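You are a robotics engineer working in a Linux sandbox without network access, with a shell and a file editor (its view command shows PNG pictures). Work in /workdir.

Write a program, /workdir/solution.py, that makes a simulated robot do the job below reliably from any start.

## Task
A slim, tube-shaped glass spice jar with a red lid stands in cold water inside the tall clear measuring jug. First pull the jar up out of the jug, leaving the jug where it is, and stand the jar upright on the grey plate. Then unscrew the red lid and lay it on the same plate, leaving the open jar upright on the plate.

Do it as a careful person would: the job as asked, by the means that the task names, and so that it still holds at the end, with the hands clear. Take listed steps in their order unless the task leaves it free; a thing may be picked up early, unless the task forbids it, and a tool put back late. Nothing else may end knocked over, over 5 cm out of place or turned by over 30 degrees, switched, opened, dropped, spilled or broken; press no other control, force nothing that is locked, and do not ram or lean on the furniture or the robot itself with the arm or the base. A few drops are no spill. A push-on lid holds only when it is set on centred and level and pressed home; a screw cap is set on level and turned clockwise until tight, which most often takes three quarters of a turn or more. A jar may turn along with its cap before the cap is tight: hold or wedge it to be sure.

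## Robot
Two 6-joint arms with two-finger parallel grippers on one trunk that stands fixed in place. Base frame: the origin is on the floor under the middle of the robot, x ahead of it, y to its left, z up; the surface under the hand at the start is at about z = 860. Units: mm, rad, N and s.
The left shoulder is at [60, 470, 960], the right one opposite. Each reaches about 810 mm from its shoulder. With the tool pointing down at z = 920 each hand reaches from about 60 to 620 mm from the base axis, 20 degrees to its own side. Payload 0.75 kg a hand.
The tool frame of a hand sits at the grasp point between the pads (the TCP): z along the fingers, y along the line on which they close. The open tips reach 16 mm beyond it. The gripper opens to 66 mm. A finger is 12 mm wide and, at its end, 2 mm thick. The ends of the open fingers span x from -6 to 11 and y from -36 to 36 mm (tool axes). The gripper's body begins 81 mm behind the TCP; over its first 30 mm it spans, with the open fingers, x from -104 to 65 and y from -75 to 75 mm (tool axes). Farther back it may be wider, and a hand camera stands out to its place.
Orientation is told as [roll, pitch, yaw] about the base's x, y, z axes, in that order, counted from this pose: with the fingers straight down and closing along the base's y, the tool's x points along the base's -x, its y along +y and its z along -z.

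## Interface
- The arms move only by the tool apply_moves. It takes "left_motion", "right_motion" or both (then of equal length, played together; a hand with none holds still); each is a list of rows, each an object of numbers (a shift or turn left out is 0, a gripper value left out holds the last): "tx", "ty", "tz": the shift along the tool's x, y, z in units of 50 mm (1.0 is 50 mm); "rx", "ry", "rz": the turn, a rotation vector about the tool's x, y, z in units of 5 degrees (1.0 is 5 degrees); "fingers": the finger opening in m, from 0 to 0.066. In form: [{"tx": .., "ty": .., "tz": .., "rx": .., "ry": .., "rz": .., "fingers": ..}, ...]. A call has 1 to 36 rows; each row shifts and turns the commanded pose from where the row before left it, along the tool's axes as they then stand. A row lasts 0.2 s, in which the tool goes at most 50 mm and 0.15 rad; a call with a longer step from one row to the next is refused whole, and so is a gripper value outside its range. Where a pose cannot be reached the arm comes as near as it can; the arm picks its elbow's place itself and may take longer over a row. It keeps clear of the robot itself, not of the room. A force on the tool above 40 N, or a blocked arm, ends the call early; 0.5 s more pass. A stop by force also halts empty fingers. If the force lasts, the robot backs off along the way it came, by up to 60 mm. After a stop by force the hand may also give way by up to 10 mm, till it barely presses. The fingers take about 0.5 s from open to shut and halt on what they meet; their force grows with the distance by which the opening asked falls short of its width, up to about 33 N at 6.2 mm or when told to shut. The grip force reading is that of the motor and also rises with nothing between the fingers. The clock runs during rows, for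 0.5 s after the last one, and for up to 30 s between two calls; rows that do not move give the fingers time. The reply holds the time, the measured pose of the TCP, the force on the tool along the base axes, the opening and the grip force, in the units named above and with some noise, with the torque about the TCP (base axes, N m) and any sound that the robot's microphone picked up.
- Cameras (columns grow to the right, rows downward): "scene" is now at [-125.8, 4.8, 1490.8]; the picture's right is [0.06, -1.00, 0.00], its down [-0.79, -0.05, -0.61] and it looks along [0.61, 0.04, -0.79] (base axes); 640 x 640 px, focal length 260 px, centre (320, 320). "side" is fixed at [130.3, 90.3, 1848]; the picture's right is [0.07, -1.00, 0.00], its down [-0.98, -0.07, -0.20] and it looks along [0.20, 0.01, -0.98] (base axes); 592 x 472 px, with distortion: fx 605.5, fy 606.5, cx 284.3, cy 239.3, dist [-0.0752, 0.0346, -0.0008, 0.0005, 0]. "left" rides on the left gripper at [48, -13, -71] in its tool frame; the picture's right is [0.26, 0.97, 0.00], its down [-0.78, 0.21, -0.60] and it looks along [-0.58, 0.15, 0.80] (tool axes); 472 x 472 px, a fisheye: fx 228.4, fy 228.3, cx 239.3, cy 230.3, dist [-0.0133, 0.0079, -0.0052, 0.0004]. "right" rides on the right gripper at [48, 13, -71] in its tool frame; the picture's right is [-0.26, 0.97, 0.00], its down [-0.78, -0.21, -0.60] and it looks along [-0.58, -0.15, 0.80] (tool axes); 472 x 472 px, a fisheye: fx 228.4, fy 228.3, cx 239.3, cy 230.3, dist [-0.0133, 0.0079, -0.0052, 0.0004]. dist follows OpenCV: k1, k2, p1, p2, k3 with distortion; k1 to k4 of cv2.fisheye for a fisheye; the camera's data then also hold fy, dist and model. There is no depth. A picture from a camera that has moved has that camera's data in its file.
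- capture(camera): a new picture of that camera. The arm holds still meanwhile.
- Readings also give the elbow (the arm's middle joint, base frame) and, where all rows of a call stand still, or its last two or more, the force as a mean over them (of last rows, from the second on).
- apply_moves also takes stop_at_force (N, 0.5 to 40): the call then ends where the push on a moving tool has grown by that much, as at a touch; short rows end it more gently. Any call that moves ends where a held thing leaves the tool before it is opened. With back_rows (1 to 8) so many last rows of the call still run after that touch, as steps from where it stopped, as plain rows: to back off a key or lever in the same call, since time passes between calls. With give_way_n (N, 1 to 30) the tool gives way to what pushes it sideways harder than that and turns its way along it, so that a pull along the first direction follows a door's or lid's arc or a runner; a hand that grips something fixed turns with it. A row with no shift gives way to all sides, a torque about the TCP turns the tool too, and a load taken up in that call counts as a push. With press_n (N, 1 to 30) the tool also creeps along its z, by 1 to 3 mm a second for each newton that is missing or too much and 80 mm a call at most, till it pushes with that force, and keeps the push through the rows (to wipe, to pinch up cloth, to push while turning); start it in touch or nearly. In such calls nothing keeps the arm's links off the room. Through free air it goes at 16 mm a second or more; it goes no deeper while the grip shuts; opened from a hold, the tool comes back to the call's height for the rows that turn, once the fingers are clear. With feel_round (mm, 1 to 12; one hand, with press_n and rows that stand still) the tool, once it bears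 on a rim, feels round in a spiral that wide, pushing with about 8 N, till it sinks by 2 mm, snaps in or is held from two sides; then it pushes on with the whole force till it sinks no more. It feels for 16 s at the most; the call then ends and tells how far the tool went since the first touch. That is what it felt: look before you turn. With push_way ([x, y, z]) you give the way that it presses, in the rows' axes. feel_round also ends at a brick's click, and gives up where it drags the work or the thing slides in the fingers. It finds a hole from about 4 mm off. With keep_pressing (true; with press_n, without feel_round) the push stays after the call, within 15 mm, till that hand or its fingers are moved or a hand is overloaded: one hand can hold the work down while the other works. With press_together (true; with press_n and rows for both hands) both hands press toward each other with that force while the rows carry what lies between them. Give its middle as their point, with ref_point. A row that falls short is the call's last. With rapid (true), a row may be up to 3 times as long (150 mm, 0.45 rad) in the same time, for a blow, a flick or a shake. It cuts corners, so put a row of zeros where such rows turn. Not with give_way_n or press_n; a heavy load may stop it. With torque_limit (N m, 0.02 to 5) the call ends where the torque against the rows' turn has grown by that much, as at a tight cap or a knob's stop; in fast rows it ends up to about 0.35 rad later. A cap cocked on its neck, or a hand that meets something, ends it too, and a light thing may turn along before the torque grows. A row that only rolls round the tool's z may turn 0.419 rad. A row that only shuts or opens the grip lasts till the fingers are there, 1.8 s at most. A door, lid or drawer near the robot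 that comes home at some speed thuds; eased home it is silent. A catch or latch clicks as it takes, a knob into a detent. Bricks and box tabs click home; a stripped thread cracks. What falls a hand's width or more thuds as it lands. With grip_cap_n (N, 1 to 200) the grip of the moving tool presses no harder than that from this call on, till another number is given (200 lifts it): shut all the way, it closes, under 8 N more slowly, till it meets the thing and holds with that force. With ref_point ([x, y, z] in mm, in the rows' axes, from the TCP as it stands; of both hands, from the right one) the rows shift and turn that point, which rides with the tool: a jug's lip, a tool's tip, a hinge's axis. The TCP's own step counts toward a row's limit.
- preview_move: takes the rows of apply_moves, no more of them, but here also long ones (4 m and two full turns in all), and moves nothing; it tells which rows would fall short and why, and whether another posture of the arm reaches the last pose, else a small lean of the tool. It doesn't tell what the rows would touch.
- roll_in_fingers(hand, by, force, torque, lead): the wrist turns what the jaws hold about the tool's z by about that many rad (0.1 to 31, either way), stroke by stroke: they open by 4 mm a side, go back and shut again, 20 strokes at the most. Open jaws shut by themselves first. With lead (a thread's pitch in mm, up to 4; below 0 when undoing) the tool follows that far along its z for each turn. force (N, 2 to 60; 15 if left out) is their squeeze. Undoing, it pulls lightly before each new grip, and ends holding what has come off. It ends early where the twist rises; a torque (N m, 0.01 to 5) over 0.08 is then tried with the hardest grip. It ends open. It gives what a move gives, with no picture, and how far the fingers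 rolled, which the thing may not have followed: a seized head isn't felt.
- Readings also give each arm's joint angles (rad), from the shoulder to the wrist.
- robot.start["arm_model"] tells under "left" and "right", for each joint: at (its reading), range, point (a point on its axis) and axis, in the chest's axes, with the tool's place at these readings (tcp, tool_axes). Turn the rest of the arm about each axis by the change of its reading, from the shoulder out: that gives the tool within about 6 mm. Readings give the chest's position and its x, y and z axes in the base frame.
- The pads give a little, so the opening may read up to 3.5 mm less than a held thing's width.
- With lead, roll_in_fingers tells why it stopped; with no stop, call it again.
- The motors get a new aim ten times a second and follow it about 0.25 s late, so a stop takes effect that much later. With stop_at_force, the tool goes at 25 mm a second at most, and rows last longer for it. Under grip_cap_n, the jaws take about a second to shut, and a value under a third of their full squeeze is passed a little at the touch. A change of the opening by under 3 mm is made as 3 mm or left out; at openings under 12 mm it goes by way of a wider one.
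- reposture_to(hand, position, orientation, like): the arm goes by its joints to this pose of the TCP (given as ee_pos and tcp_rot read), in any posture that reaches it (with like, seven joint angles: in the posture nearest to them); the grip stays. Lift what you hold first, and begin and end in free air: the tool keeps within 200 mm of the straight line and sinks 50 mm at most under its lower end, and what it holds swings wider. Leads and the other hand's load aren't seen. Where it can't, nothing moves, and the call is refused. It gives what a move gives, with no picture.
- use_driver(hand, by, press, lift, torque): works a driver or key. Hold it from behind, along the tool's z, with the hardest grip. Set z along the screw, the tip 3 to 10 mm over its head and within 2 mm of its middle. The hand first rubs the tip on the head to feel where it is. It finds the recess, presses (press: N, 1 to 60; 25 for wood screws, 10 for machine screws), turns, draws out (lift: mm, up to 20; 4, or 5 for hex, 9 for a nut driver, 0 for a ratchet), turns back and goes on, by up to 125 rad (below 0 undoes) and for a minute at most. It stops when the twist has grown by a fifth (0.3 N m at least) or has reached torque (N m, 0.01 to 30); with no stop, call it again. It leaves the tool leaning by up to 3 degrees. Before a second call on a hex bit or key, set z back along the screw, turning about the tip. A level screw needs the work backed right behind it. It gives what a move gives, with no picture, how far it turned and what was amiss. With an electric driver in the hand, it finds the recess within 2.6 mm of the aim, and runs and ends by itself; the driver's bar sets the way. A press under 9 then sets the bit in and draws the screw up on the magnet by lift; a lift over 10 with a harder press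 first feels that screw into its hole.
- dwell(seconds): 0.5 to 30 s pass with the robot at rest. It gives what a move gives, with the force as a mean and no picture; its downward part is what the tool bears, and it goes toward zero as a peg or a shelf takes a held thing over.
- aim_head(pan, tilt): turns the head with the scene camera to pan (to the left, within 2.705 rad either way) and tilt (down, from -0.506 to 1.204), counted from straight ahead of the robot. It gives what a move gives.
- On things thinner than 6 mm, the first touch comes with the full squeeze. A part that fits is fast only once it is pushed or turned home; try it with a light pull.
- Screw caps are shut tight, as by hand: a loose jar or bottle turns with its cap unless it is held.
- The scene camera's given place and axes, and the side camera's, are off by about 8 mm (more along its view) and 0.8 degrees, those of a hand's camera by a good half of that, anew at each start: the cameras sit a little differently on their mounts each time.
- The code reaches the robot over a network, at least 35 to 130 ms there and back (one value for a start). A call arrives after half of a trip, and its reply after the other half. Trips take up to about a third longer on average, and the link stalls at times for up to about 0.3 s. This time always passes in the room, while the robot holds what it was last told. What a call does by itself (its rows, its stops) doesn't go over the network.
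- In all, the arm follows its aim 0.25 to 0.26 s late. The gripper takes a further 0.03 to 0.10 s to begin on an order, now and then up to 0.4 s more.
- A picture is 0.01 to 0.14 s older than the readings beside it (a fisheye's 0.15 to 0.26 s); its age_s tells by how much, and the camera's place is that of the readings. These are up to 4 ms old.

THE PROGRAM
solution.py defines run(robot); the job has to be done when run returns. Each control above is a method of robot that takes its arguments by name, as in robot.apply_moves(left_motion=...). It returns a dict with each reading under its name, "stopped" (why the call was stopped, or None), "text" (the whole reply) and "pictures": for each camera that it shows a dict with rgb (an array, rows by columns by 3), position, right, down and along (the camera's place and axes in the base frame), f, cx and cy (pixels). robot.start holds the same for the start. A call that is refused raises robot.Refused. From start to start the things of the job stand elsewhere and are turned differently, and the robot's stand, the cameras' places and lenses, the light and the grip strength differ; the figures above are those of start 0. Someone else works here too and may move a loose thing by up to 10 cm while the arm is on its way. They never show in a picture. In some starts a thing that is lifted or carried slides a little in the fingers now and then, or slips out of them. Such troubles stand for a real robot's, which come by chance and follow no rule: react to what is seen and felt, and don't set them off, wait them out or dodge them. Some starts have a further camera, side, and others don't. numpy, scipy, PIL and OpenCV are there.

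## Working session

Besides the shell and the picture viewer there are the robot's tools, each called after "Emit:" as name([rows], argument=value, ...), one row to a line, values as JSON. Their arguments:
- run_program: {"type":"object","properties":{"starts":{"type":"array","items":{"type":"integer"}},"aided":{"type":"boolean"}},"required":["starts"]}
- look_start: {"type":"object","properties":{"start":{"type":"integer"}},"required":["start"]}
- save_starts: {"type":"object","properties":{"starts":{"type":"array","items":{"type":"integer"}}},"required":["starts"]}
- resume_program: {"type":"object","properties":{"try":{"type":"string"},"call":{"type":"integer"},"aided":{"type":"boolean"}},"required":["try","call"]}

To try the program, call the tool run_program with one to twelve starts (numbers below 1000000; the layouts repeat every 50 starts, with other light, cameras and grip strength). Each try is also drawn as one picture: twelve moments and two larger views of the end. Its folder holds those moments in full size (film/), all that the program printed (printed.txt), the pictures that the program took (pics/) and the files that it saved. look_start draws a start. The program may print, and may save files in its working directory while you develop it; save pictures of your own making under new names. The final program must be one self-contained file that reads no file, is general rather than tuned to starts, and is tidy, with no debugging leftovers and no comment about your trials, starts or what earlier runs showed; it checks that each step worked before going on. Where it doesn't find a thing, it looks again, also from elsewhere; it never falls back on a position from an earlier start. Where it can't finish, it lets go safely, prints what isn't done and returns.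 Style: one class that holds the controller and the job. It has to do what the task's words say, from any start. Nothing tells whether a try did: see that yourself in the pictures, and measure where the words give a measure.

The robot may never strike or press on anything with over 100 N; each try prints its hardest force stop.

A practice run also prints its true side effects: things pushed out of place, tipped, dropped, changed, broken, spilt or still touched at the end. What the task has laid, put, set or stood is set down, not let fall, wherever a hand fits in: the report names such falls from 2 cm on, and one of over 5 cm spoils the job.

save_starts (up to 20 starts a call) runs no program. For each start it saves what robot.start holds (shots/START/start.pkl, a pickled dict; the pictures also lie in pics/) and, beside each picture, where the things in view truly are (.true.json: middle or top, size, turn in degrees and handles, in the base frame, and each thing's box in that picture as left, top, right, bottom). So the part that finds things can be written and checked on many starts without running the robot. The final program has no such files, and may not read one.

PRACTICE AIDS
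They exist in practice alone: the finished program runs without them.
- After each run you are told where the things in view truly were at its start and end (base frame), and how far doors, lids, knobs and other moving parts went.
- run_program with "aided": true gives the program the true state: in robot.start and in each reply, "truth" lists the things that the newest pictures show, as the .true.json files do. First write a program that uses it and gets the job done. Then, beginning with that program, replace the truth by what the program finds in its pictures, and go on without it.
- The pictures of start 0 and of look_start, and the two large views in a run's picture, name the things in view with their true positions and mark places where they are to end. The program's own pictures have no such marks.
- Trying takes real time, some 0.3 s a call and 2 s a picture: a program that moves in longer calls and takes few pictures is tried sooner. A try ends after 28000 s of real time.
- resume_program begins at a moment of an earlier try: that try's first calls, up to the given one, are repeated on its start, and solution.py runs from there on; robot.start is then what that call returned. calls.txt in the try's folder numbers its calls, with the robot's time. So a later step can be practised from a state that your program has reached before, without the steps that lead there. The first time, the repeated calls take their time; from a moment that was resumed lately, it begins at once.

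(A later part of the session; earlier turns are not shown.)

```bash
cd /workdir && cat mk.sh && wc -l src/*.py && cat src/core.py
```

```text
cat src/core.py src/job.py > src/whole.py; cat src/whole.py src/devbase.py src/$1.py > solution.py; python3 -m py_compile solution.py
   524 src/core.py
   393 src/core_old.py
   452 src/core_v2.py
   502 src/core_v3.py
    96 src/devbase.py
    76 src/exp1.py
    22 src/exp2.py
    83 src/exp3.py
     8 src/exp4.py
     3 src/exp5.py
    37 src/exp6.py
     2 src/exp7.py
     8 src/exp8.py
    12 src/exp9.py
     2 src/full.py
   476 src/job.py
   218 src/job_old.py
   423 src/job_v3.py
    55 src/plate.py
  1000 src/whole.py
  4392 total
"""Pull the spice jar out of the jug, stand it on the plate, unscrew its lid and lay the lid beside it.

Lengths are in mm, angles in rad. A pose is (position, axes). A jar is (middle of the lid's top, axis).
"""
from types import SimpleNamespace

import cv2
import numpy as np
from scipy.ndimage import map_coordinates
from scipy.optimize import least_squares
from scipy.spatial.transform import Rotation

HANDS = ("left", "right")
UP = np.array([0.0, 0.0, 1.0])
TOOL_DOWN = np.diag([-1.0, 1.0, -1.0])

# The things. Round shapes are rings of (depth under the lid's top, radius).
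JAR_HEIGHT, LID_HEIGHT, THREAD_PITCH = 103.0, 18.0, 4.0
LID = ((0.0, 17.8), (1.5, 19.3), (18.0, 19.3))
SPICE = ((96.0, 20.5), (99.7, 20.2))
JUG_FLOOR_Z, JUG_RIM_Z, WATER_DEPTH, WATER_RADIUS = 864.0, 1005.0, 57.0, 52.0
PLATE_RADIUS, PLATE_FLOOR_Z, PLATE_RIM_Z = 99.7, 866.5, 880.0

# The robot. Finger edges are (from, to, samples, bright side) in the tool's axes, with the fingers shut.
LINK, ARM_REACH, WRIST_TO_TCP, PAD_X = 303.0, 570.0, 200.0, 3.6
CARRY_Z, BODY_DEPTH, JUG_LEAN, STROKE = JUG_RIM_Z + 28, 30.0, 0.1, 5.5
FINGER_EDGES = (
    ((-1.2, 0.2, 16.0), (-21.4, 5.7, -40.0), 16, 1),
    ((8.4, 2.4, 16.0), (14.8, 15.4, -15.0), 12, -1),
    ((7.0, 0.2, 16.0), (0.2, 0.2, 16.0), 5, 1),
)
CAMERA_PLACE, CAMERA_CORNER = np.array([48.2, -12.8, -71.2]), np.array([65.0, 0.0, -66.0])
CAMERA_AXES = np.array([[0.2562, 0.9666, 0.0], [-0.7758, 0.2056, -0.5966], [-0.5767, 0.1529, 0.8026]])
COMPASS = np.exp(2j * np.pi * np.arange(60) / 60).view(float).reshape(-1, 2)


def norm(v):
    return np.linalg.norm(v, axis=-1)


def unit(v):
    return v / norm(v)[..., None]


def nearest(points, place, within):
    """The point that lies nearest to a place as seen from above, or None."""
    close = [point for point in points if norm((point - place)[:2]) < within]
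    return min(close, key=lambda point: norm((point - place)[:2]), default=None)


def turn(rotvec):
    return Rotation.from_rotvec(rotvec).as_matrix()


def turn_between(a, b):
    return Rotation.from_matrix(b @ a.T).as_rotvec()


def nearest_rotation(m):
    u, _, vt = np.linalg.svd(m)
    return u @ vt


def leaning(heading, lean, axis=UP):
    """Tool axes that point down along an axis, with the tips swung toward the heading by lean."""
    y = unit(np.cross(axis, heading))
    z = np.cross(y, axis) * np.sin(lean) - axis * np.cos(lean)
    return np.column_stack([np.cross(y, z), y, z])


def pads_at(point, axes):
    return point - PAD_X * axes[:, 0], axes


def ring(centre, radius, axis=UP, count=90):
    a = unit(np.cross(axis, [0.3, 0.9, 0.1]))
    t = np.linspace(0, 2 * np.pi, count, endpoint=False)[:, None]
    return centre + radius * (np.cos(t) * a + np.sin(t) * np.cross(axis, a))


def sample(image, uv):
    return map_coordinates(image, [uv[..., 1], uv[..., 0]], order=1, mode="nearest")


def to_pixels(view, local):
    k = view.dist
    if view.fisheye:
        r = np.hypot(local[..., 0], local[..., 1]) + 1e-9
        t = np.arctan2(r, local[..., 2])
        bent = t * np.polyval([k[3], k[2], k[1], k[0], 1.0], np.minimum(t, 1.6) ** 2)
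        return local[..., :2] * (bent / r)[..., None] * view.f + view.centre
    x, y = np.moveaxis(local[..., :2] / np.maximum(local[..., 2:], 1e-6), -1, 0)
    r2 = x * x + y * y
    gain = np.polyval([k[4], k[1], k[0], 1.0], np.minimum(r2, 1.5))
    bent = [x * gain + 2 * k[2] * x * y + k[3] * (r2 + 2 * x * x),
            y * gain + 2 * k[3] * x * y + k[2] * (r2 + 2 * y * y)]
    return np.stack(bent, -1) * view.f + view.centre


def project(view, points):
    return to_pixels(view, (points - view.position) @ view.axes)


def rays(view, uv):
    wanted = (np.asarray(uv, float) - view.centre) / view.f
    flat = wanted.copy()
    for _ in range(10):
        if view.fisheye:
            t = norm(flat)[..., None] + 1e-9
            local = np.concatenate([flat * np.sin(t) / t, np.cos(t)], -1)
        else:
            local = np.concatenate([flat, np.ones_like(flat[..., :1])], -1)
        flat += wanted - (to_pixels(view, local) - view.centre) / view.f
    return unit(local) @ view.axes.T


def on_level(view, uv, z):
    way = rays(view, uv)
    return view.position + way * (z - view.position[2]) / np.minimum(way[..., 2:], -1e-3)


def outline(view, top, axis, shape):
    """The outermost pixel of a round shape in each direction of the compass."""
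    uv = project(view, np.vstack([ring(top - axis * depth, radius, axis) for depth, radius in shape]))
    return uv[(uv @ COMPASS.T).argmax(0)]


def robust_fit(misses, start, doubt):
    """Parameters that make most of the misses small, each held toward zero as far as its doubt is small."""
    def costs(change):
        miss = misses(change)
        return np.r_[np.sign(miss) * np.sqrt(np.log1p(miss ** 2)), change / doubt]
    return least_squares(costs, start, x_scale=np.minimum(doubt, 10.0)).x


class Unfinished(Exception):
    pass


class JarJob:
    def __init__(self, robot):
        self.robot = robot
        self.state = dict(robot.start)
        self.fixed_cameras = [camera for camera in robot.start["pictures"] if camera not in HANDS]
        self.plate = self.jug = self.plumb = self.jar = self.lid_offset = self.seat = self.worker = self.holder = None
        self.lid_off, self.failures = False, 0
        self.arm = {}
        for hand, side in zip(HANDS, (1, -1)):
            flip = np.array([1, side, 1])
            self.arm[hand] = SimpleNamespace(
                side=side, other=HANDS[side > 0], load=None, load_height=None, calibrated=False,
                shoulder=np.add(robot.start["chest position"], robot.start["arm_model"][hand]["point"][1]),
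                camera_place=CAMERA_PLACE * flip,
                camera_axes=nearest_rotation((CAMERA_AXES * flip * [[side], [1], [1]]).T))
            self.forget_aim(hand)

    # ---- Moving

    def call(self, control, **args):
        reply = getattr(self.robot, control)(**args)
        self.state.update(reply)
        return reply

    def pose(self, hand):
        axes = Rotation.from_euler("xyz", self.state[hand + "_tcp_rot"]).as_matrix() @ TOOL_DOWN
        return np.array(self.state[hand + "_ee_pos"], float), axes

    def opening(self, hand):
        return self.state[hand + "_opening"]

    def forget_aim(self, hand):
        arm = self.arm[hand]
        arm.aim, arm.lead, arm.twist = self.pose(hand), np.zeros(3), np.eye(3)

    def aim_for(self, hand, position, axes):
        """The command that brings the soft arm to a pose."""
        arm = self.arm[hand]
        return position + arm.lead, arm.twist @ axes

    def rows(self, hand, aims, step):
        position, axes = self.arm[hand].aim
        rows = []
        for goal, goal_axes in aims:
            spin = turn_between(axes, goal_axes)
            count = int(max(norm(goal - position) / step, norm(spin) / 0.12)) + 1
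            for _ in range(count):
                values = np.r_[axes.T @ (goal - position) / 50, np.degrees(axes.T @ spin) / 5] / count
                rows.append(dict(zip(("tx", "ty", "tz", "rx", "ry", "rz"), values.tolist())))
                axes = turn(spin / count) @ axes
            position = goal
        self.arm[hand].aim = position, axes
        return rows

    def play(self, hand, rows, **options):
        for first in range(0, len(rows), 36):
            reply = self.call("apply_moves", **{hand + "_motion": rows[first:first + 36]}, **options)
            trouble = reply["stopped"] or next((key for key in reply if "out of reach" in key), None)
            if trouble:
                self.forget_aim(hand)
                raise Unfinished(trouble)

    def move(self, hand, path, step=25.0):
        self.play(hand, self.rows(hand, [self.aim_for(hand, *pose) for pose in path], step))

    def wound_back(self, hand, position, axes):
        """A command from which every joint reaches the given one with its friction taken up the same way."""
        shoulder, wrist = self.arm[hand].shoulder, position - WRIST_TO_TCP * axes[:, 2]
        span, hinge = wrist - shoulder, np.cross(UP, self.outward(hand, wrist))
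        elbow = shoulder + span / 2 + np.sqrt(max(LINK ** 2 - span @ span / 4, 0)) * unit(np.cross(span, hinge))
        fold = 0.022 if axes[2, 2] > -0.5 else -0.022
        lift = 0.028 + 0.035 * norm(span[:2]) / 1000
        for point, spin in ((wrist, -0.01 * hinge), (elbow, fold * hinge), (shoulder, -lift * hinge), (shoulder, 0.01 * UP)):
            position, axes = point + turn(spin) @ (position - point), turn(spin) @ axes
        return position, axes

    def settle(self, hand, position, axes, within=2.0, step=25.0, via=()):
        """Go to a pose, and correct the command until the hand really is there."""
        arm = self.arm[hand]
        for _ in range(4):
            aim = self.aim_for(hand, position, axes)
            rows = self.rows(hand, [self.aim_for(hand, *pose) for pose in via] + [self.wound_back(hand, *aim)], step)
            self.play(hand, rows + [{}, {}] + self.rows(hand, [aim], 10.0) + [{}])
            now, now_axes = self.pose(hand)
            arm.lead, arm.twist, via = aim[0] - now, aim[1] @ now_axes.T, ()
            if norm(arm.lead) > 45:
                self.forget_aim(hand)
                raise Unfinished(f"the {hand} arm is held up")
            if norm(now - position) < within and norm(turn_between(now_axes, axes)) < 0.025:
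                return

    def ease_to(self, hand, position, axes):
        """Go a short way to a pose where there is no room to overshoot, and make up for what falls short."""
        self.move(hand, [(position, axes)], 8.0)
        for _ in range(2):
            short = position - self.pose(hand)[0]
            if norm(short) > 2.0:
                self.arm[hand].lead += np.clip(short, -4, 4)
                self.move(hand, [(position, axes)], 4.0)

    def swing(self, hand, position, axes):
        """Go by the joints: the only way between pointing down and pointing sideways, past the straight wrist."""
        like = np.array(self.state[hand + "_joint angles"]) * [1, 1, 0, 1, 0, 0, 0]
        orientation = Rotation.from_matrix(axes @ TOOL_DOWN).as_euler("xyz")
        stopped = self.call("reposture_to", hand=hand, position=position.tolist(),
                            orientation=orientation.tolist(), like=like.tolist())["stopped"]
        self.forget_aim(hand)
        if stopped:
            raise Unfinished(stopped)
        self.arm[hand].aim = position, axes

    def fingers(self, hand, width, force=200):
        self.play(hand, [{"fingers": width / 1000}, {}], grip_cap_n=force)

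    def outward(self, hand, point):
        return unit((point - self.arm[hand].shoulder) * [1, 1, 0])

    def distance(self, hand, point):
        return norm((point - self.arm[hand].shoulder)[:2])

    def drawn_in(self, hand, point, distance):
        """The point, drawn toward the shoulder until it lies within a distance of it."""
        return point - self.outward(hand, point) * max(self.distance(hand, point) - distance, 0)

    def nearest_hand(self, point):
        return min(HANDS, key=lambda hand: self.distance(hand, point))

    def sideways(self, hand):
        return self.pose(hand)[1][2, 2] > -0.5

    def reaching(self, hand, point, axes, tool_point=(PAD_X, 0, 0)):
        """The pose with a point of the tool at a place, tilted toward the shoulder as far as the arm's reach needs."""
        hinge = np.cross(self.outward(hand, point), UP)
        for tilt in np.arange(0, 1.0, 0.01):
            tilted = turn(hinge * tilt) @ axes
            position = point - tilted @ tool_point
            if norm(position - WRIST_TO_TCP * tilted[:, 2] - self.arm[hand].shoulder) < ARM_REACH:
                return position, tilted
        raise Unfinished(f"the {hand} hand does not reach far enough")

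    def from_above(self, hand, point, lean=0.0, axis=UP):
        return self.reaching(hand, point, leaning(self.outward(hand, point), lean, axis))

    def rest_pose(self, hand):
        return self.from_above(hand, self.arm[hand].shoulder + [200, -110 * self.arm[hand].side, 160])

    def turning_pose(self, hand, toward):
        return self.from_above(hand, self.arm[hand].shoulder + self.outward(hand, toward) * 270 + UP * 150)

    def rise(self, hand):
        """Draw a hand that points down straight up, off what is between its fingers and out of the jug."""
        position, axes = self.pose(hand)
        places = position + np.outer((0.15, 0.4, 0.7, 1), UP * max(65, JUG_RIM_Z + 60 - position[2]))
        path = [self.reaching(hand, place, axes, np.zeros(3)) for place in places]
        self.move(hand, path + [self.from_above(hand, places[-1])], 15.0)

    def back_off(self, hand):
        """Draw a hand that points sideways back, off what is between its fingers."""
        position, axes = self.pose(hand)
        back = np.clip(self.distance(hand, position) - 320, 0, 100) * self.outward(hand, position)
        self.move(hand, [(position + UP * 8, axes), (position - back + UP * 25, axes)], 15.0)

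    def withdraw(self, hand):
        """Take an empty hand to its place of rest."""
        if self.sideways(hand):
            self.back_off(hand)
            position, axes = self.pose(hand)
            self.move(hand, [(np.array([*position[:2], 1035]), axes)], 15.0)
            self.swing(hand, *self.turning_pose(hand, position))
        elif self.pose(hand)[0][2] < 1090:
            self.rise(hand)
        self.move(hand, [self.rest_pose(hand)], 35.0)

    # ---- Seeing

    def look(self, camera):
        return self.make_view(camera, self.robot.capture(camera=camera)["pictures"][camera])

    def make_view(self, camera, picture):
        rgb = np.asarray(picture["rgb"], np.float32)
        r, g, b = np.moveaxis(cv2.GaussianBlur(rgb, (0, 0), 0.8), -1, 0)
        orange, crimson = np.maximum(g - b, 0), np.maximum(b - g, 0)
        view = SimpleNamespace(
            camera=camera, rgb=rgb, grey=(r + g + b) / 3, red=np.maximum(r - g - orange - 8 * crimson, 0) / (r + 40),
            hidden=np.pad(np.zeros_like(r[2:, 2:]), 1, constant_values=1),
            fisheye=picture.get("model") == "fisheye", dist=picture.get("dist", np.zeros(5)),
            f=np.array([picture["f"], picture.get("fy", picture["f"])]), centre=np.array([picture["cx"], picture["cy"]]),
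            position=np.array(picture["position"], float),
            axes=nearest_rotation(np.array([picture["right"], picture["down"], picture["along"]], float).T))
        if camera in HANDS:
            arm, (position, axes) = self.arm[camera], self.pose(camera)
            if not arm.calibrated and not arm.load:
                self.calibrate(view)
            view.position, view.axes = position + axes @ arm.camera_place, axes @ arm.camera_axes
            view.hidden = np.maximum(view.hidden, self.own_hand(view))
        return view

    def own_hand(self, view):
        """The pixels of a hand camera that show its own hand, or nothing."""
        arm = self.arm[view.camera]
        mask = np.ones(view.grey.shape, np.uint8)
        cv2.circle(mask, tuple(view.centre.astype(int).tolist()), 243, 0, -1)
        blade = [(-1.2, 0, 16), (8.4, 0, 16), (8.4, 2.4, 16), (14.8, 15.4, -15), (20, 5, -30), (20, 22, -30), (-24, 6, -46)]
        knuckle = [(x, y, z) for x, z in ((21, -31), (29, -40), (29, -50), (22, -66), (-24, -66), (-24, -46)) for y in (5.5, 27)]
        parts = [np.add(part, [0, self.opening(view.camera) / 2, 0]) * [1, side, 1] for part in (blade, knuckle) for side in (-1, 1)]
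        parts.append(np.array([(x, y, z) for x in (-24, 20) for y in (-75, 75) for z in (-64, -66)]))
        parts.append(np.array([(x, y, z) for x in (-104, 0) for y in (-75, 75) for z in (-66, -110)]))
        for corners in parts:
            lines = np.linspace(corners[:, None], corners[None], 12).reshape(12, -1, 3)
            uv = np.round(to_pixels(view, (lines - arm.camera_place) @ arm.camera_axes)).astype(np.int32)
            part = np.zeros_like(mask)
            cv2.polylines(part, list(np.ascontiguousarray(uv.transpose(1, 0, 2))), False, 1)
            cv2.drawContours(mask, cv2.findContours(part, cv2.RETR_EXTERNAL, cv2.CHAIN_APPROX_SIMPLE)[0], -1, 1, -1)
        return cv2.dilate(mask, np.ones((7, 7), np.uint8))

    def calibrate(self, view):
        """Find where a camera sits on its hand from the edges of the fingers."""
        arm = self.arm[view.camera]
        points, ways, signs = [], [], []
        for side in (-1, 1):
            for a, b, count, sign in FINGER_EDGES:
                a, b = (np.add(p, [0, self.opening(view.camera) / 2, 0]) * [1, side, 1] for p in (a, b))
                points.append(np.linspace(a, b, count + 1)[1:])
                ways += [unit(b - a)] * count
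                signs += [-side * sign] * count
        points, nominal = np.vstack(points), CAMERA_PLACE * [1, arm.side, 1]

        def pixels(place, shift=0.0):
            return to_pixels(view, (points + shift - place[..., None, :]) @ arm.camera_axes)

        along = unit(pixels(nominal, np.array(ways)) - pixels(nominal))
        out = along[:, ::-1] * [1, -1] * np.array(signs)[:, None]
        light, span = np.log(view.grey + 30), np.arange(-13.0, 13.1)
        places = nominal + np.stack(np.meshgrid(span, span, span), -1).reshape(-1, 3)
        uv = pixels(places)
        place = places[np.clip(sample(light, uv + 2.5 * out) - sample(light, uv - 2.5 * out), -0.3, 0.5).sum(1).argmax()]
        for _ in range(2):
            probes = pixels(place)[:, None] + out[:, None] * np.arange(-4, 4.1, 0.25)[:, None]
            rise = sample(view.grey, probes + 0.7 * out[:, None]) - sample(view.grey, probes - 0.7 * out[:, None])
            edges, seen = probes[np.arange(len(probes)), rise.argmax(1)], rise.max(1) > 10
            fit = least_squares(lambda p: ((edges - pixels(p)) * out).sum(1) * seen, place, loss="cauchy", f_scale=0.5)
            place = fit.x
        if np.mean(seen & (np.abs(fit.fun) < 1.0)) > 0.7:
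            arm.camera_place, arm.calibrated = place, True

    def red_blobs(self, view, z):
        """Places at a height where a red patch has the size of the lid."""
        _, _, stats, centres = cv2.connectedComponentsWithStats((view.red > 0.25).astype(np.uint8))
        found = []
        for area, centre in zip(stats[1:, cv2.CC_STAT_AREA], centres[1:]):
            top = on_level(view, centre, z - LID_HEIGHT / 2) + UP * LID_HEIGHT / 2
            if 0.45 < area / max(cv2.contourArea(outline(view, top, UP, LID).astype(np.float32)), 40) < 1.7:
                found.append(top)
        return found

    def nudged(self, view, point, rim, facing, spread):
        """The point, shifted across the view so that the facing part of its rim lies on the edge of something red."""
        distance = norm(point - view.position)
        scale = view.f[0] / distance
        span = np.linspace(-spread, spread, 2 * int(spread) + 1) * scale
        shifts = np.stack(np.meshgrid(span, span), -1).reshape(-1, 1, 2)
        gap = max(2.0 * scale, 1.5) * COMPASS[facing]
        fall = sample(view.red, rim[facing] + shifts - gap) - sample(view.red, rim[facing] + shifts + gap)
        middle = project(view, point)
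        before, after = rays(view, [middle, middle + shifts[np.clip(fall, -0.1, 0.25).mean(1).argmax(), 0]])
        return point + distance * (after - before)

    def fit_red(self, view, top, axis, shape, doubt):
        """Fit a round shape to red edges: its top, its axis and the share of its free outline that agrees."""
        def placed(change):
            return top + change[:3], turn([*change[3:], 0]) @ axis

        def misses(change):
            return ((edges - outline(view, *placed(change), shape)) * COMPASS).sum(1)

        change, scale = np.zeros(5), view.f[0] / norm(top - view.position)
        for reach in (5.0, 3.0, 1.5):
            offsets = np.linspace(-1, 1, 61)[:, None] * max(reach * scale, 2.5)
            probes = outline(view, *placed(change), shape)[:, None] + COMPASS[:, None] * offsets
            fall = sample(view.red, probes - COMPASS[:, None]) - sample(view.red, probes + COMPASS[:, None])
            edges = probes[np.arange(len(probes)), fall.argmax(1)]
            free = sample(view.hidden, edges) == 0
            seen = free & (fall.max(1) > 0.04)
            change = robust_fit(lambda c: misses(c) * seen / max(0.5, 0.15 * reach * scale), change, np.array(doubt))
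        return *placed(change), np.sum(seen & (np.abs(misses(change)) < 1.3)) / max(free.sum(), 25)

    def see_lid(self, view, top, axis=UP, slides=(0,)):
        """The lid's top near where it is expected or has slid down to, seen from above, or None."""
        fits = []
        for guess in top - np.outer(slides, axis):
            guess = self.nudged(view, guess, outline(view, guess, axis, LID), slice(None), 12.0)
            height_doubt = 8 if norm(guess - view.position) < 165 else 0.5
            fits.append(self.fit_red(view, guess, axis, LID, [20, 20, height_doubt, 0.001, 0.001]))
        top, _, share = max(fits, key=lambda fit: fit[2])
        return top if share > 0.55 else None

    def see_lids(self, view, z):
        """The tops of the lids at a height that are within reach, the nearest to the robot first."""
        blobs = [blob for blob in self.red_blobs(view, z) if self.distance(self.nearest_hand(blob), blob) < 720]
        tops = [self.see_lid(view, blob) for blob in sorted(blobs, key=lambda blob: blob[0])]
        return [top for top in tops if top is not None]

    def see_jar(self, view, top, axis, spread):
        """The whole jar near where it is expected, seen from its side by its lid and its spice, or None."""
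        for reach in (spread, 6.0):
            foot = top - axis * JAR_HEIGHT
            upper = COMPASS @ (project(view, top) - project(view, foot)) > 0
            rim = outline(view, top, axis, LID + SPICE)
            top, foot = self.nudged(view, top, rim, upper, reach), self.nudged(view, foot, rim, ~upper, reach + 5)
            scale, axis = np.clip(JAR_HEIGHT / norm(top - foot), 0.85, 1.15), unit(top - foot)
            top = view.position + (top - view.position) * scale
        top, axis, share = self.fit_red(view, top, axis, LID + SPICE, [8, 8, 8, 0.05, 0.05])
        return (top, axis) if share > 0.4 else None

    def see_water(self, view, top):
        """The middle of the water's surface round the jar, by its dark edge, or None."""
        span = np.arange(-45, 46, 1.5)
        centres = top + np.stack(np.meshgrid(span, span, -WATER_DEPTH), -1).reshape(-1, 3)
        rings = np.array([ring(0, WATER_RADIUS + offset, count=48) for offset in (-1.5, 2)])
        uv = project(view, centres[:, None, None] + rings)
        light = sample(np.log(view.grey + 30), uv)
        rise = (light[:, 1] - light[:, 0]) * (sample(view.hidden, uv).max(1) == 0)
        best = np.clip(rise, -0.03, 0.1).sum(1).argmax()
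        return centres[best] if np.mean(rise[best] > 0.025) > 0.65 else None

    def sees_mouth(self, view, top):
        """Whether the open jar's mouth, a ring of glints, shows near where it is expected."""
        span = np.arange(-16, 17, 2.0)
        shifts = np.stack(np.meshgrid(span, span, 0), -1).reshape(-1, 1, 1, 3)
        rings = np.array([ring(top, radius, count=36) for radius in range(12, 21)])
        light = sample(np.log(view.grey + 30), project(view, rings + shifts))
        return np.mean(np.ptp(light, axis=1) > 0.1, axis=1).max() > 0.7

    def round_places(self, view, near, spread):
        """The places at the height of the plate's rim that look most like a circle of its size."""
        span = np.arange(-spread - 130, spread + 130, 3.0)
        grid = np.dstack([*np.meshgrid(near[0] + span, near[1] + span), np.full((len(span),) * 2, PLATE_RIM_Z)])
        uv = project(view, grid)
        light = cv2.GaussianBlur(sample(np.log(view.grey + 30), uv), (0, 0), 0.8)
        slope = cv2.Sobel(light, cv2.CV_64F, 1, 0) + 1j * cv2.Sobel(light, cv2.CV_64F, 0, 1)
        edges = slope ** 2 / (np.abs(slope) ** 2 + 0.15 ** 2) * (sample(view.hidden, uv) == 0)
        steps = np.arange(-120, 121, 3.0)
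        spoke = steps + 1j * steps[:, None]
        band = np.exp(-0.5 * ((np.abs(spoke) - PLATE_RADIUS) / 3) ** 2)
        kernel = band * np.exp(2j * np.angle(spoke)) / band.sum()
        score = sum(cv2.filter2D(part(edges), -1, part(kernel)) for part in (np.real, np.imag))
        peaks = (score == cv2.dilate(score, np.ones((9, 9)))) & (norm((grid - near)[..., :2]) < spread)
        return grid[peaks][np.argsort(-score[peaks])[:4]]

    def fit_plate(self, view, centre):
        """Fit the plate's rim: its middle, and the share of it that has an edge and plain grey inside."""
        def rim(change, radius=PLATE_RADIUS):
            return project(view, ring(centre + change[:3], radius, turn([*change[3:], 0]) @ UP))

        def misses(change):
            return ((edges - rim(change)) * out).sum(1)

        doubt = np.array([300, 300, 5, 0.04, 0.04] if view.camera in HANDS else [300, 300, 2, 0.003, 0.003])
        light, change = np.log(view.grey + 30), np.zeros(5)
        for reach in (12.0, 6.0, 3.0):
            points = rim(change)
            out = unit(np.roll(points, 1, 0) - np.roll(points, -1, 0))[:, ::-1] * [1, -1]
            reaches = np.maximum(np.abs(((rim(change, PLATE_RADIUS + reach) - points) * out).sum(1)), 2)
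            probes = points[:, None] + out[:, None] * np.outer(reaches, np.linspace(-1, 1, 41))[..., None]
            contrast = np.abs(sample(light, probes + out[:, None]) - sample(light, probes - out[:, None]))
            edges = probes[np.arange(len(probes)), contrast.argmax(1)]
            free = sample(view.hidden, edges) == 0
            seen = free & (contrast.max(1) > 0.04)
            change = robust_fit(lambda c: misses(c) * seen / 0.7, change, doubt)
        good = seen & (np.abs(misses(change)) < 1.0)
        inside = np.array([rim(change, radius) for radius in (55, 70, 90)])
        colour = np.stack([sample(view.rgb[..., k], inside) for k in range(3)])
        tone, around = sample(light, inside), sample(light, rim(change, PLATE_RADIUS + 18))
        if good.any():
            usual = np.median(tone[:, good])
            plain = (np.ptp(colour, axis=0) < 0.3 * colour.max(0) + 5) & (np.abs(tone - usual) < 0.17)
            good &= (plain.sum(0) >= 2) & (0.05 < np.percentile(around[good], 85) - usual < 1.0)
        return centre + change[:3], good.sum() / max(free.sum(), 65)

    def see_plate(self, view, near, spread=140, least_share=0.3):
        """The middle of the plate's floor, or None."""
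        fits = [self.fit_plate(view, centre) for centre in self.round_places(view, near, spread)]
        centre, share = max(fits, key=lambda fit: fit[1], default=(None, 0))
        return centre - UP * (PLATE_RIM_Z - PLATE_FLOOR_Z) if share > least_share else None
```

```bash
cd /workdir && sed -n 1,420p src/job.py
```

```text
    def survey(self):
        """Views of the counter: from the fixed cameras, then from the free hands at several places."""
        for camera in self.fixed_cameras:
            yield self.look(camera)
        for x, y in ((340, 220), (340, 40), (430, 130)):
            for hand in HANDS:
                point = np.array([x, y * self.arm[hand].side, 1150.0])
                if not self.arm[hand].load and norm((point - self.pose(self.arm[hand].other)[0])[:2]) > 220:
                    self.withdraw(hand)
                    self.settle(hand, *self.from_above(hand, point), within=10, step=35.0)
                    view = self.look(hand)
                    self.withdraw(hand)
                    yield view

    def find_plate(self):
        for view in self.survey():
            plate = self.see_plate(view, np.array([430, 0, 0.0]), spread=480, least_share=0.45)
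            if plate is not None:
                self.plate = plate
                return
        raise Unfinished("the plate is not found")

    def hover(self, hand, point):
        """A view of a point from above, with the hand clear of the jug and the jar."""
        above = np.array([*point[:2], JUG_RIM_Z + 72 + 15 * self.failures]) - self.outward(hand, point) * 25
        self.settle(hand, *self.from_above(hand, self.drawn_in(hand, above, 470)), within=8, step=35.0)
        return self.look(hand)

    def find_lid(self, z):
        """Bring the nearest free hand over the lid, whose top is at a height: that hand and the lid's top."""
        for view in self.survey():
            for guess in self.see_lids(view, z):
                hand = self.worker if self.lid_off else self.nearest_hand(guess)
                top = nearest(self.see_lids(self.hover(hand, guess), z), guess, 150)
                if top is not None:
                    return hand, top
                self.withdraw(hand)
        raise Unfinished("the lid is not found")

    # ---- Holding

    def gripping(self, hand):
        return 28 < self.opening(hand) < 46

    def grip(self, hand, top, axis, height=JAR_HEIGHT, widest=46.0):
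        self.fingers(hand, 0)
        if not self.gripping(hand) or self.opening(hand) > widest:
            raise Unfinished(f"the {hand} hand has no clean grip")
        self.arm[hand].load_height = height
        self.note_load(hand, top, axis)

    def note_load(self, hand, top, axis):
        position, axes = self.pose(hand)
        self.arm[hand].load = axes.T @ (top - position), axes.T @ axis

    def held(self, hand):
        position, axes = self.pose(hand)
        top, axis = self.arm[hand].load
        return position + axes @ top, axes @ axis

    def let_go(self, hand, width=66):
        self.arm[hand].load = None
        self.fingers(hand, width)

    def check_lid(self, hand):
        """Make sure that the lid is in the hand, and note where it has slid to."""
        if not self.gripping(hand):
            raise Unfinished(f"the {hand} hand has lost its load")
        top, axis = self.held(hand)
        top = self.see_lid(self.look(hand), top, axis, slides=(0, 12, 24))
        if top is not None:
            self.note_load(hand, top, axis)

    def check_jar(self, hand):
        """Note where the jar has slid to in a hand that holds it from the side."""
        seen = self.see_jar(self.look(hand), *self.held(hand), 25.0)
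        if seen:
            self.note_load(hand, *seen)

    def carrying(self, hand, foot, heading=None):
        """The pose that has the load's foot at a place, as upright as the arm's reach and the camera's housing allow."""
        top, axis = self.arm[hand].load
        heading = self.outward(hand, foot) if heading is None else heading
        upright = leaning(heading, 0) @ leaning(np.cross([0, 1, 0], axis), 0, axis).T
        tool_point = top - axis * self.arm[hand].load_height
        clearance = (upright @ (CAMERA_CORNER - tool_point))[2]
        if self.sideways(hand) and clearance < 12:
            upright = turn(np.cross(UP, heading) * min((12 - clearance) / 80, 0.1)) @ upright
        return self.reaching(hand, foot, upright, tool_point)

    def foot(self, hand):
        top, axis = self.held(hand)
        return top - axis * self.arm[hand].load_height

    def carry(self, hand, foot, within=8.0):
        """Carry the load to a place, staying at its height for as long as the arm is not stretched."""
        near = self.drawn_in(hand, np.array([*foot[:2], max(self.foot(hand)[2], foot[2])]), 470)
        self.settle(hand, *self.carrying(hand, foot), within, via=[self.carrying(hand, near)])

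    def lift(self, hand, way=UP):
        """Raise the load straight up until its foot is above the jug's rim."""
        foot, axes = self.foot(hand), self.pose(hand)[1]
        tool_point = axes.T @ (foot - self.pose(hand)[0])
        places = foot + np.outer((0.15, 0.45, 0.75, 1), way * (CARRY_Z - foot[2]))
        path = [self.reaching(hand, place, axes, tool_point) for place in places]
        self.settle(hand, *path[-1], within=10, step=15.0, via=path[:-1])

    def close_in(self, hand, top, axis, pose_at, stages):
        """Lower the open fingers round the lid, aiming anew from a picture at each stage. Gives the lid's top."""
        for height, within, width in stages:
            for _ in range(3):
                self.settle(hand, *pose_at(top + axis * height), within, 20.0 if height > 60 else 10.0)
                if abs(self.opening(hand) - width) > 3:
                    self.fingers(hand, width)
                expected, top = top, self.see_lid(self.look(hand), top, axis)
                if top is None:
                    raise Unfinished("the lid is not where it was")
                if norm(top - expected) < max(7, height / 5):
                    break
        return top

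    def pick_up(self, hand, top, depth, height=JAR_HEIGHT):
        """Take the jar, or the loose lid, from above with the pads at a depth under its top, and lift it."""
        farthest = self.plate + self.outward(hand, self.plate) * 35 + UP * 75
        lean = np.arccos(min(-self.from_above(hand, farthest)[1][2, 2], 1.0))
        top = self.close_in(hand, top, UP, lambda point: self.from_above(hand, point, lean), ((68, 5, 60), (22, 2, 60)))
        self.ease_to(hand, *self.from_above(hand, top - UP * depth, lean))
        self.grip(hand, top, UP, height)
        self.lift(hand)
        self.check_lid(hand)

    def draw_to_middle(self, hand, top, middle, lift):
        """Pinch the lid of a jar at the jug's wall and draw it inward: lightly to right it, or lifted to shift it."""
        out = self.outward(hand, middle)
        roll = np.arctan2(np.cross(out, top - middle)[2], out @ (top - middle))
        heading, lean = turn(UP * np.clip(roll, -2.8, 2.8)) @ out, norm((top - middle)[:2]) / 110

        def pinch_pose(point, share=1.0):
            return self.reaching(hand, point - heading * 2, leaning(heading, lean * share, self.plumb))

        top = self.close_in(hand, top, UP, pinch_pose, ((68, 5, 47), (24, 2, 47)))
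        self.ease_to(hand, *pinch_pose(top + UP * 8))
        self.fingers(hand, 0, force=200 if lift else 4)
        if self.gripping(hand) and self.opening(hand) < 41:
            goal = np.array([*middle[:2], top[2] + 8])
            path = [pinch_pose(top + UP * 20), pinch_pose(goal + UP * 12)] if lift else []
            self.move(hand, path + [pinch_pose(goal, 1.0 if lift else 0.4)], 5.0)
        self.fingers(hand, 47)
        self.rise(hand)

    def centre_in_jug(self, hand, top):
        """Bring the jar to the jug's middle, the only place where the hand has room. Gives the lid's top."""
        lift = True
        for _ in range(5):
            self.settle(hand, *self.from_above(hand, top + UP * 68, JUG_LEAN), within=5)
            view = self.look(hand)
            top = nearest(self.see_lids(view, top[2]), top, 150)
            water = None if top is None else self.see_water(view, top)
            if water is None:
                raise Unfinished("the jar is not seen in the jug")
            if self.plumb is None:
                self.plumb = unit(top - water) if norm((top - water)[:2]) < 10 else UP
            middle = water + self.plumb * WATER_DEPTH
            offset = norm((top - middle)[:2])
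            if offset < 6:
                return top
            lift = offset < 24 or not lift
            self.draw_to_middle(hand, top, middle, lift)
            top = np.array([*middle[:2], JUG_FLOOR_Z + JAR_HEIGHT])
        raise Unfinished("the jar does not stay in the jug's middle")

    def pull_out(self, hand, top):
        """Take the jar by its lid, with the fingers as narrow as they can be, and lift it out of the jug."""
        def pose_at(point):
            return self.from_above(hand, point, JUG_LEAN, self.plumb)

        top = self.centre_in_jug(hand, top)
        top = self.close_in(hand, top, self.plumb, pose_at, ((26, 3, 53), (20, 2, 48), (10, 2, 43)))
        self.ease_to(hand, *pose_at(top + self.plumb * 3))
        self.grip(hand, top, self.plumb, widest=40.5)
        self.jug = top - self.plumb * JAR_HEIGHT
        self.lift(hand, self.plumb)
        self.check_lid(hand)

    def share(self, giver, height, pitch):
        """Hold the jar before the chest, and let the other hand grip its body from the side."""
        def grip_pose(back):
            point = top - axis * (JAR_HEIGHT - height)
            axes = leaning(self.outward(hand, point), np.pi / 2 - pitch, axis)
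            return point - axes @ [PAD_X, 0, back], axes

        hand = self.arm[giver].other
        foot = np.array([200, 60 * self.arm[giver].side, 957.0])
        top, axis, heading = foot + UP * JAR_HEIGHT, UP, -self.outward(hand, foot)
        self.move(giver, [self.carrying(giver, foot + UP * 80 - heading * 110, heading)])
        self.move(hand, [self.turning_pose(hand, top)], 35.0)
        self.swing(hand, *grip_pose(115))
        self.settle(giver, *self.carrying(giver, foot, heading), within=5)
        self.check_lid(giver)
        top, axis = self.held(giver)
        for back, within, spread in ((85, 5, 50.0), (45, 2, 10.0)):
            self.settle(hand, *grip_pose(back), within, 15.0)
            seen = self.see_jar(self.look(hand), top, axis, spread)
            if seen is None:
                raise Unfinished(f"the {hand} hand does not see the jar")
            top, axis = seen
        self.ease_to(hand, *grip_pose(0))
        self.grip(hand, top, axis)

    def set_down(self, hand, spot, width=66):
        """Lower the load in small steps until it is held up from below, and let go."""
        position, axes = self.carrying(hand, spot)
        heights = [np.inf, np.inf]
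        for asked in np.arange(33, -37, -3.0):
            self.move(hand, [(position + UP * asked, axes)], 3.5)
            heights.append(self.pose(hand)[0][2] - position[2])
            if heights[-1] - asked > (4 if heights[-3] - heights[-1] < 1.2 else 13):
                self.move(hand, [(position + UP * (heights[-1] - 1), axes)], 3.5)
                return self.let_go(hand, width)
        raise Unfinished("nothing is felt under the load")

    def follow_plate(self, view):
        plate = self.see_plate(view, self.plate)
        if plate is None:
            raise Unfinished("the plate is not where it was")
        self.plate = plate

    def find_plate_anew(self, hand):
        """After a failed try, draw the load back out of the cameras' way and search for the plate."""
        if self.failures:
            self.carry(hand, self.drawn_in(hand, np.array([*self.foot(hand)[:2], CARRY_Z]), 330))
            self.find_plate()

    def lookout(self, hand):
        """The place for the load's foot from which the hand's camera sees the plate past the load."""
        for back in range(130, -20, -10):
            foot = self.plate - self.outward(hand, self.plate) * back + UP * (183 - self.arm[hand].load_height)
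            position, axes = self.carrying(hand, foot)
            way = axes.T @ (self.plate - position) - CAMERA_PLACE
            if way[0] > -0.22 * way[2]:
                break
        return foot

    def place_from_above(self, hand, choose_spot):
        """Set the load down on the plate, at the spot that choose_spot picks from a view of it."""
        self.carry(hand, self.lookout(hand))
        spot = None
        for _ in range(4):
            view = self.look(hand)
            self.follow_plate(view)
            aimed_at, spot = spot, choose_spot(view)
            self.settle(hand, *self.carrying(hand, spot + UP * 38), within=2.5, step=15.0)
            if aimed_at is not None and norm(spot - aimed_at) < 20:
                return self.set_down(hand, spot)
        raise Unfinished("the plate does not keep still")

    def place_from_side(self, hand):
        """Stand the jar on the middle of the plate, steered by a fixed camera that sees both."""
        for camera in self.fixed_cameras:
            sight = np.array(self.robot.start["pictures"][camera]["position"]) - self.plate
            self.carry(hand, self.plate + sight / sight[2] * (JAR_HEIGHT + 45) - UP * JAR_HEIGHT)
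            self.check_jar(hand)
            view, top = self.look(camera), self.held(hand)[0]
            plate, lid = self.see_plate(view, self.plate), nearest(self.red_blobs(view, top[2]), top, 75)
            if plate is not None and lid is not None:
                break
        else:
            raise Unfinished("no camera sees both the jar and the plate")
        for _ in range(3):
            self.plate, spot = plate, plate + top - lid
            self.settle(hand, *self.carrying(hand, spot + UP * 38), within=3, step=15.0)
            plate = self.see_plate(self.look(camera), plate)
            if plate is None or norm(plate - self.plate) < 12:
                return self.set_down(hand, spot)
        raise Unfinished("the plate does not keep still")

    def inspect(self, height):
        """Look at the plate from above: the view, and the top of the lid that is expected at a height over it."""
        view = self.hover(self.worker, self.plate)
        self.follow_plate(view)
        top = nearest(self.see_lids(view, self.plate[2] + height), self.plate, 48)
        if top is None:
            raise Unfinished("the lid is not seen over the plate's floor")
        return view, top

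    # ---- The job

    def reaches_plate_upright(self, hand):
        if self.sideways(hand) or self.distance(hand, self.plate) > 680:
            return False
        return (self.carrying(hand, self.plate)[1] @ self.arm[hand].load[1])[2] > np.cos(0.06)

    def stand_jar(self):
        """Pull the jar out of the jug and stand it on the plate, by way of the other hand if the plate is too far."""
        hand = next((hand for hand in HANDS if self.arm[hand].load), None)
        if hand is None:
            self.find_plate()
            hand, top = self.find_lid(JUG_FLOOR_Z + JAR_HEIGHT)
            if norm((top - self.plate)[:2]) < PLATE_RADIUS + 20:
                self.pick_up(hand, top, depth=-3)
            else:
                self.pull_out(hand, top)
        self.find_plate_anew(hand)
        if self.reaches_plate_upright(hand):
            self.place_from_above(hand, lambda view: self.plate - self.outward(hand, self.plate) * 10)
        else:
            if not self.sideways(hand):
                self.share(hand, height=53, pitch=0.27)
                self.let_go(hand)
                self.withdraw(hand)
                hand = self.arm[hand].other
            self.place_from_side(hand)
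        self.jug = None
        self.withdraw(hand)
        self.worker = self.nearest_hand(self.plate)
        self.holder = self.arm[self.worker].other
        self.jar = self.inspect(JAR_HEIGHT)[1]

    def seated_top(self):
        """Where the worker finds the lid's top on the jar in the holder's hand."""
        return self.held(self.holder)[0] + self.seat.offset

    def hold_jar(self):
        """Get the jar into the holder's hand, and note the pose in which the worker can take it back."""
        worker, holder = self.worker, self.holder
        if not self.arm[worker].load:
            top, self.jar = self.jar, None
            if top is None:
                top = self.find_lid(PLATE_FLOOR_Z + JAR_HEIGHT)[1]
            self.pick_up(worker, top, BODY_DEPTH)
        self.share(worker, height=30, pitch=0.03)
        (top, axis), axes = self.held(worker), self.pose(worker)[1]
        self.seat = SimpleNamespace(offset=top - self.held(holder)[0], axis=axis, axes=axes)
        self.let_go(worker, 60)
        top = self.close_in(worker, top, axis, lambda point: pads_at(point, axes), [(10, 2, 56)])
        self.seat.offset = top - self.held(holder)[0]

    def turn_lid(self):
        """Grip the lid with the wrist wound up, and turn it back in one long stroke."""
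        hand, top, axis = self.worker, self.seated_top(), self.seat.axis
        square = leaning(self.outward(hand, top), 0, axis)
        wound = square @ turn([0, 0, STROKE / 2])
        self.move(hand, [(top + axis * 35, axes) for axes in (self.pose(hand)[1], square, wound)])
        top = self.close_in(hand, top, axis, lambda point: (point, wound), [(20, 2, 56), (3, 2, 56)])
        self.grip(hand, top, axis, LID_HEIGHT)
        position, axes = self.pose(hand)
        rise = axis * THREAD_PITCH * STROKE / (2 * np.pi)
        self.move(hand, [(position + rise * share, axes @ turn([0, 0, -STROKE * share])) for share in (0.25, 0.5, 0.75, 1)])

    def lid_lifts(self):
        """Pull lightly at the lid, and go back if it does not part from the jar."""
        position, axes = self.pose(self.worker)
        gap = self.held(self.worker)[0] - self.seated_top()
        self.move(self.worker, [(position + self.seat.axis * 16, axes)], 3.0)
        if (self.held(self.worker)[0] - self.seated_top() - gap) @ self.seat.axis > 8:
            return True
        self.move(self.worker, [(position, axes)], 5.0)
        return False

    def unscrew(self):
        hand = self.worker
        if not self.arm[self.holder].load:
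            self.hold_jar()
        for _ in range(4):
            if not self.arm[hand].load:
                self.turn_lid()
            if self.lid_lifts():
                self.lid_off = True
                return
            self.let_go(hand, 56)
        raise Unfinished("the lid does not come off")

    def lay_lid(self):
        hand = self.worker
        if not self.arm[hand].load:
            self.pick_up(*self.find_lid(PLATE_FLOOR_Z + LID_HEIGHT), -3, LID_HEIGHT)
        elif norm(self.held(hand)[0] - self.seated_top()) < 50:
            position, axes = self.pose(hand)
            position = position + self.seat.axis * 28
            self.move(hand, [(position, axes), (position, leaning(self.outward(hand, position), 0))], 10.0)
            self.check_lid(hand)
        self.find_plate_anew(hand)
        self.place_from_above(hand, lambda view: self.plate - self.outward(hand, self.plate) * 32)
        self.rise(hand)
        self.lid_offset = (self.inspect(LID_HEIGHT)[1] - self.plate) * [1, 1, 0]

    def take_back(self):
        """The worker takes the jar out of the holder's hand, gripping it below its shoulder."""
        worker, holder, axis, axes = self.worker, self.holder, self.seat.axis, self.seat.axes
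        if not self.arm[worker].load:
            top = self.seated_top()
            self.fingers(worker, 66)
            self.settle(worker, *pads_at(top + axis * 25, axes), via=[pads_at(top + axis * 70, axes)])
            self.settle(worker, *pads_at(top - axis * BODY_DEPTH, axes), step=10.0)
            self.grip(worker, top, axis)
        self.let_go(holder)
        self.back_off(holder)
        self.lift(worker)
        self.withdraw(holder)

    def beside_lid(self, view):
        lid = nearest(self.see_lids(view, self.plate[2] + LID_HEIGHT), self.plate, 60)
        if lid is not None:
            self.lid_offset = (lid - self.plate) * [1, 1, 0]
        return self.plate + self.lid_offset + 57 * unit(5 * self.outward(self.worker, self.plate) - self.lid_offset)

    def stand_open_jar(self):
        if self.arm[self.holder].load:
            self.take_back()
        if self.arm[self.worker].load:
            self.find_plate_anew(self.worker)
            self.place_from_above(self.worker, self.beside_lid)
            self.rise(self.worker)
        view, _ = self.inspect(LID_HEIGHT)
        if not self.sees_mouth(view, self.beside_lid(view) + UP * JAR_HEIGHT):
            raise Unfinished("the open jar is not seen standing on the plate")
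        self.withdraw(self.worker)

    def clear_hands(self):
```

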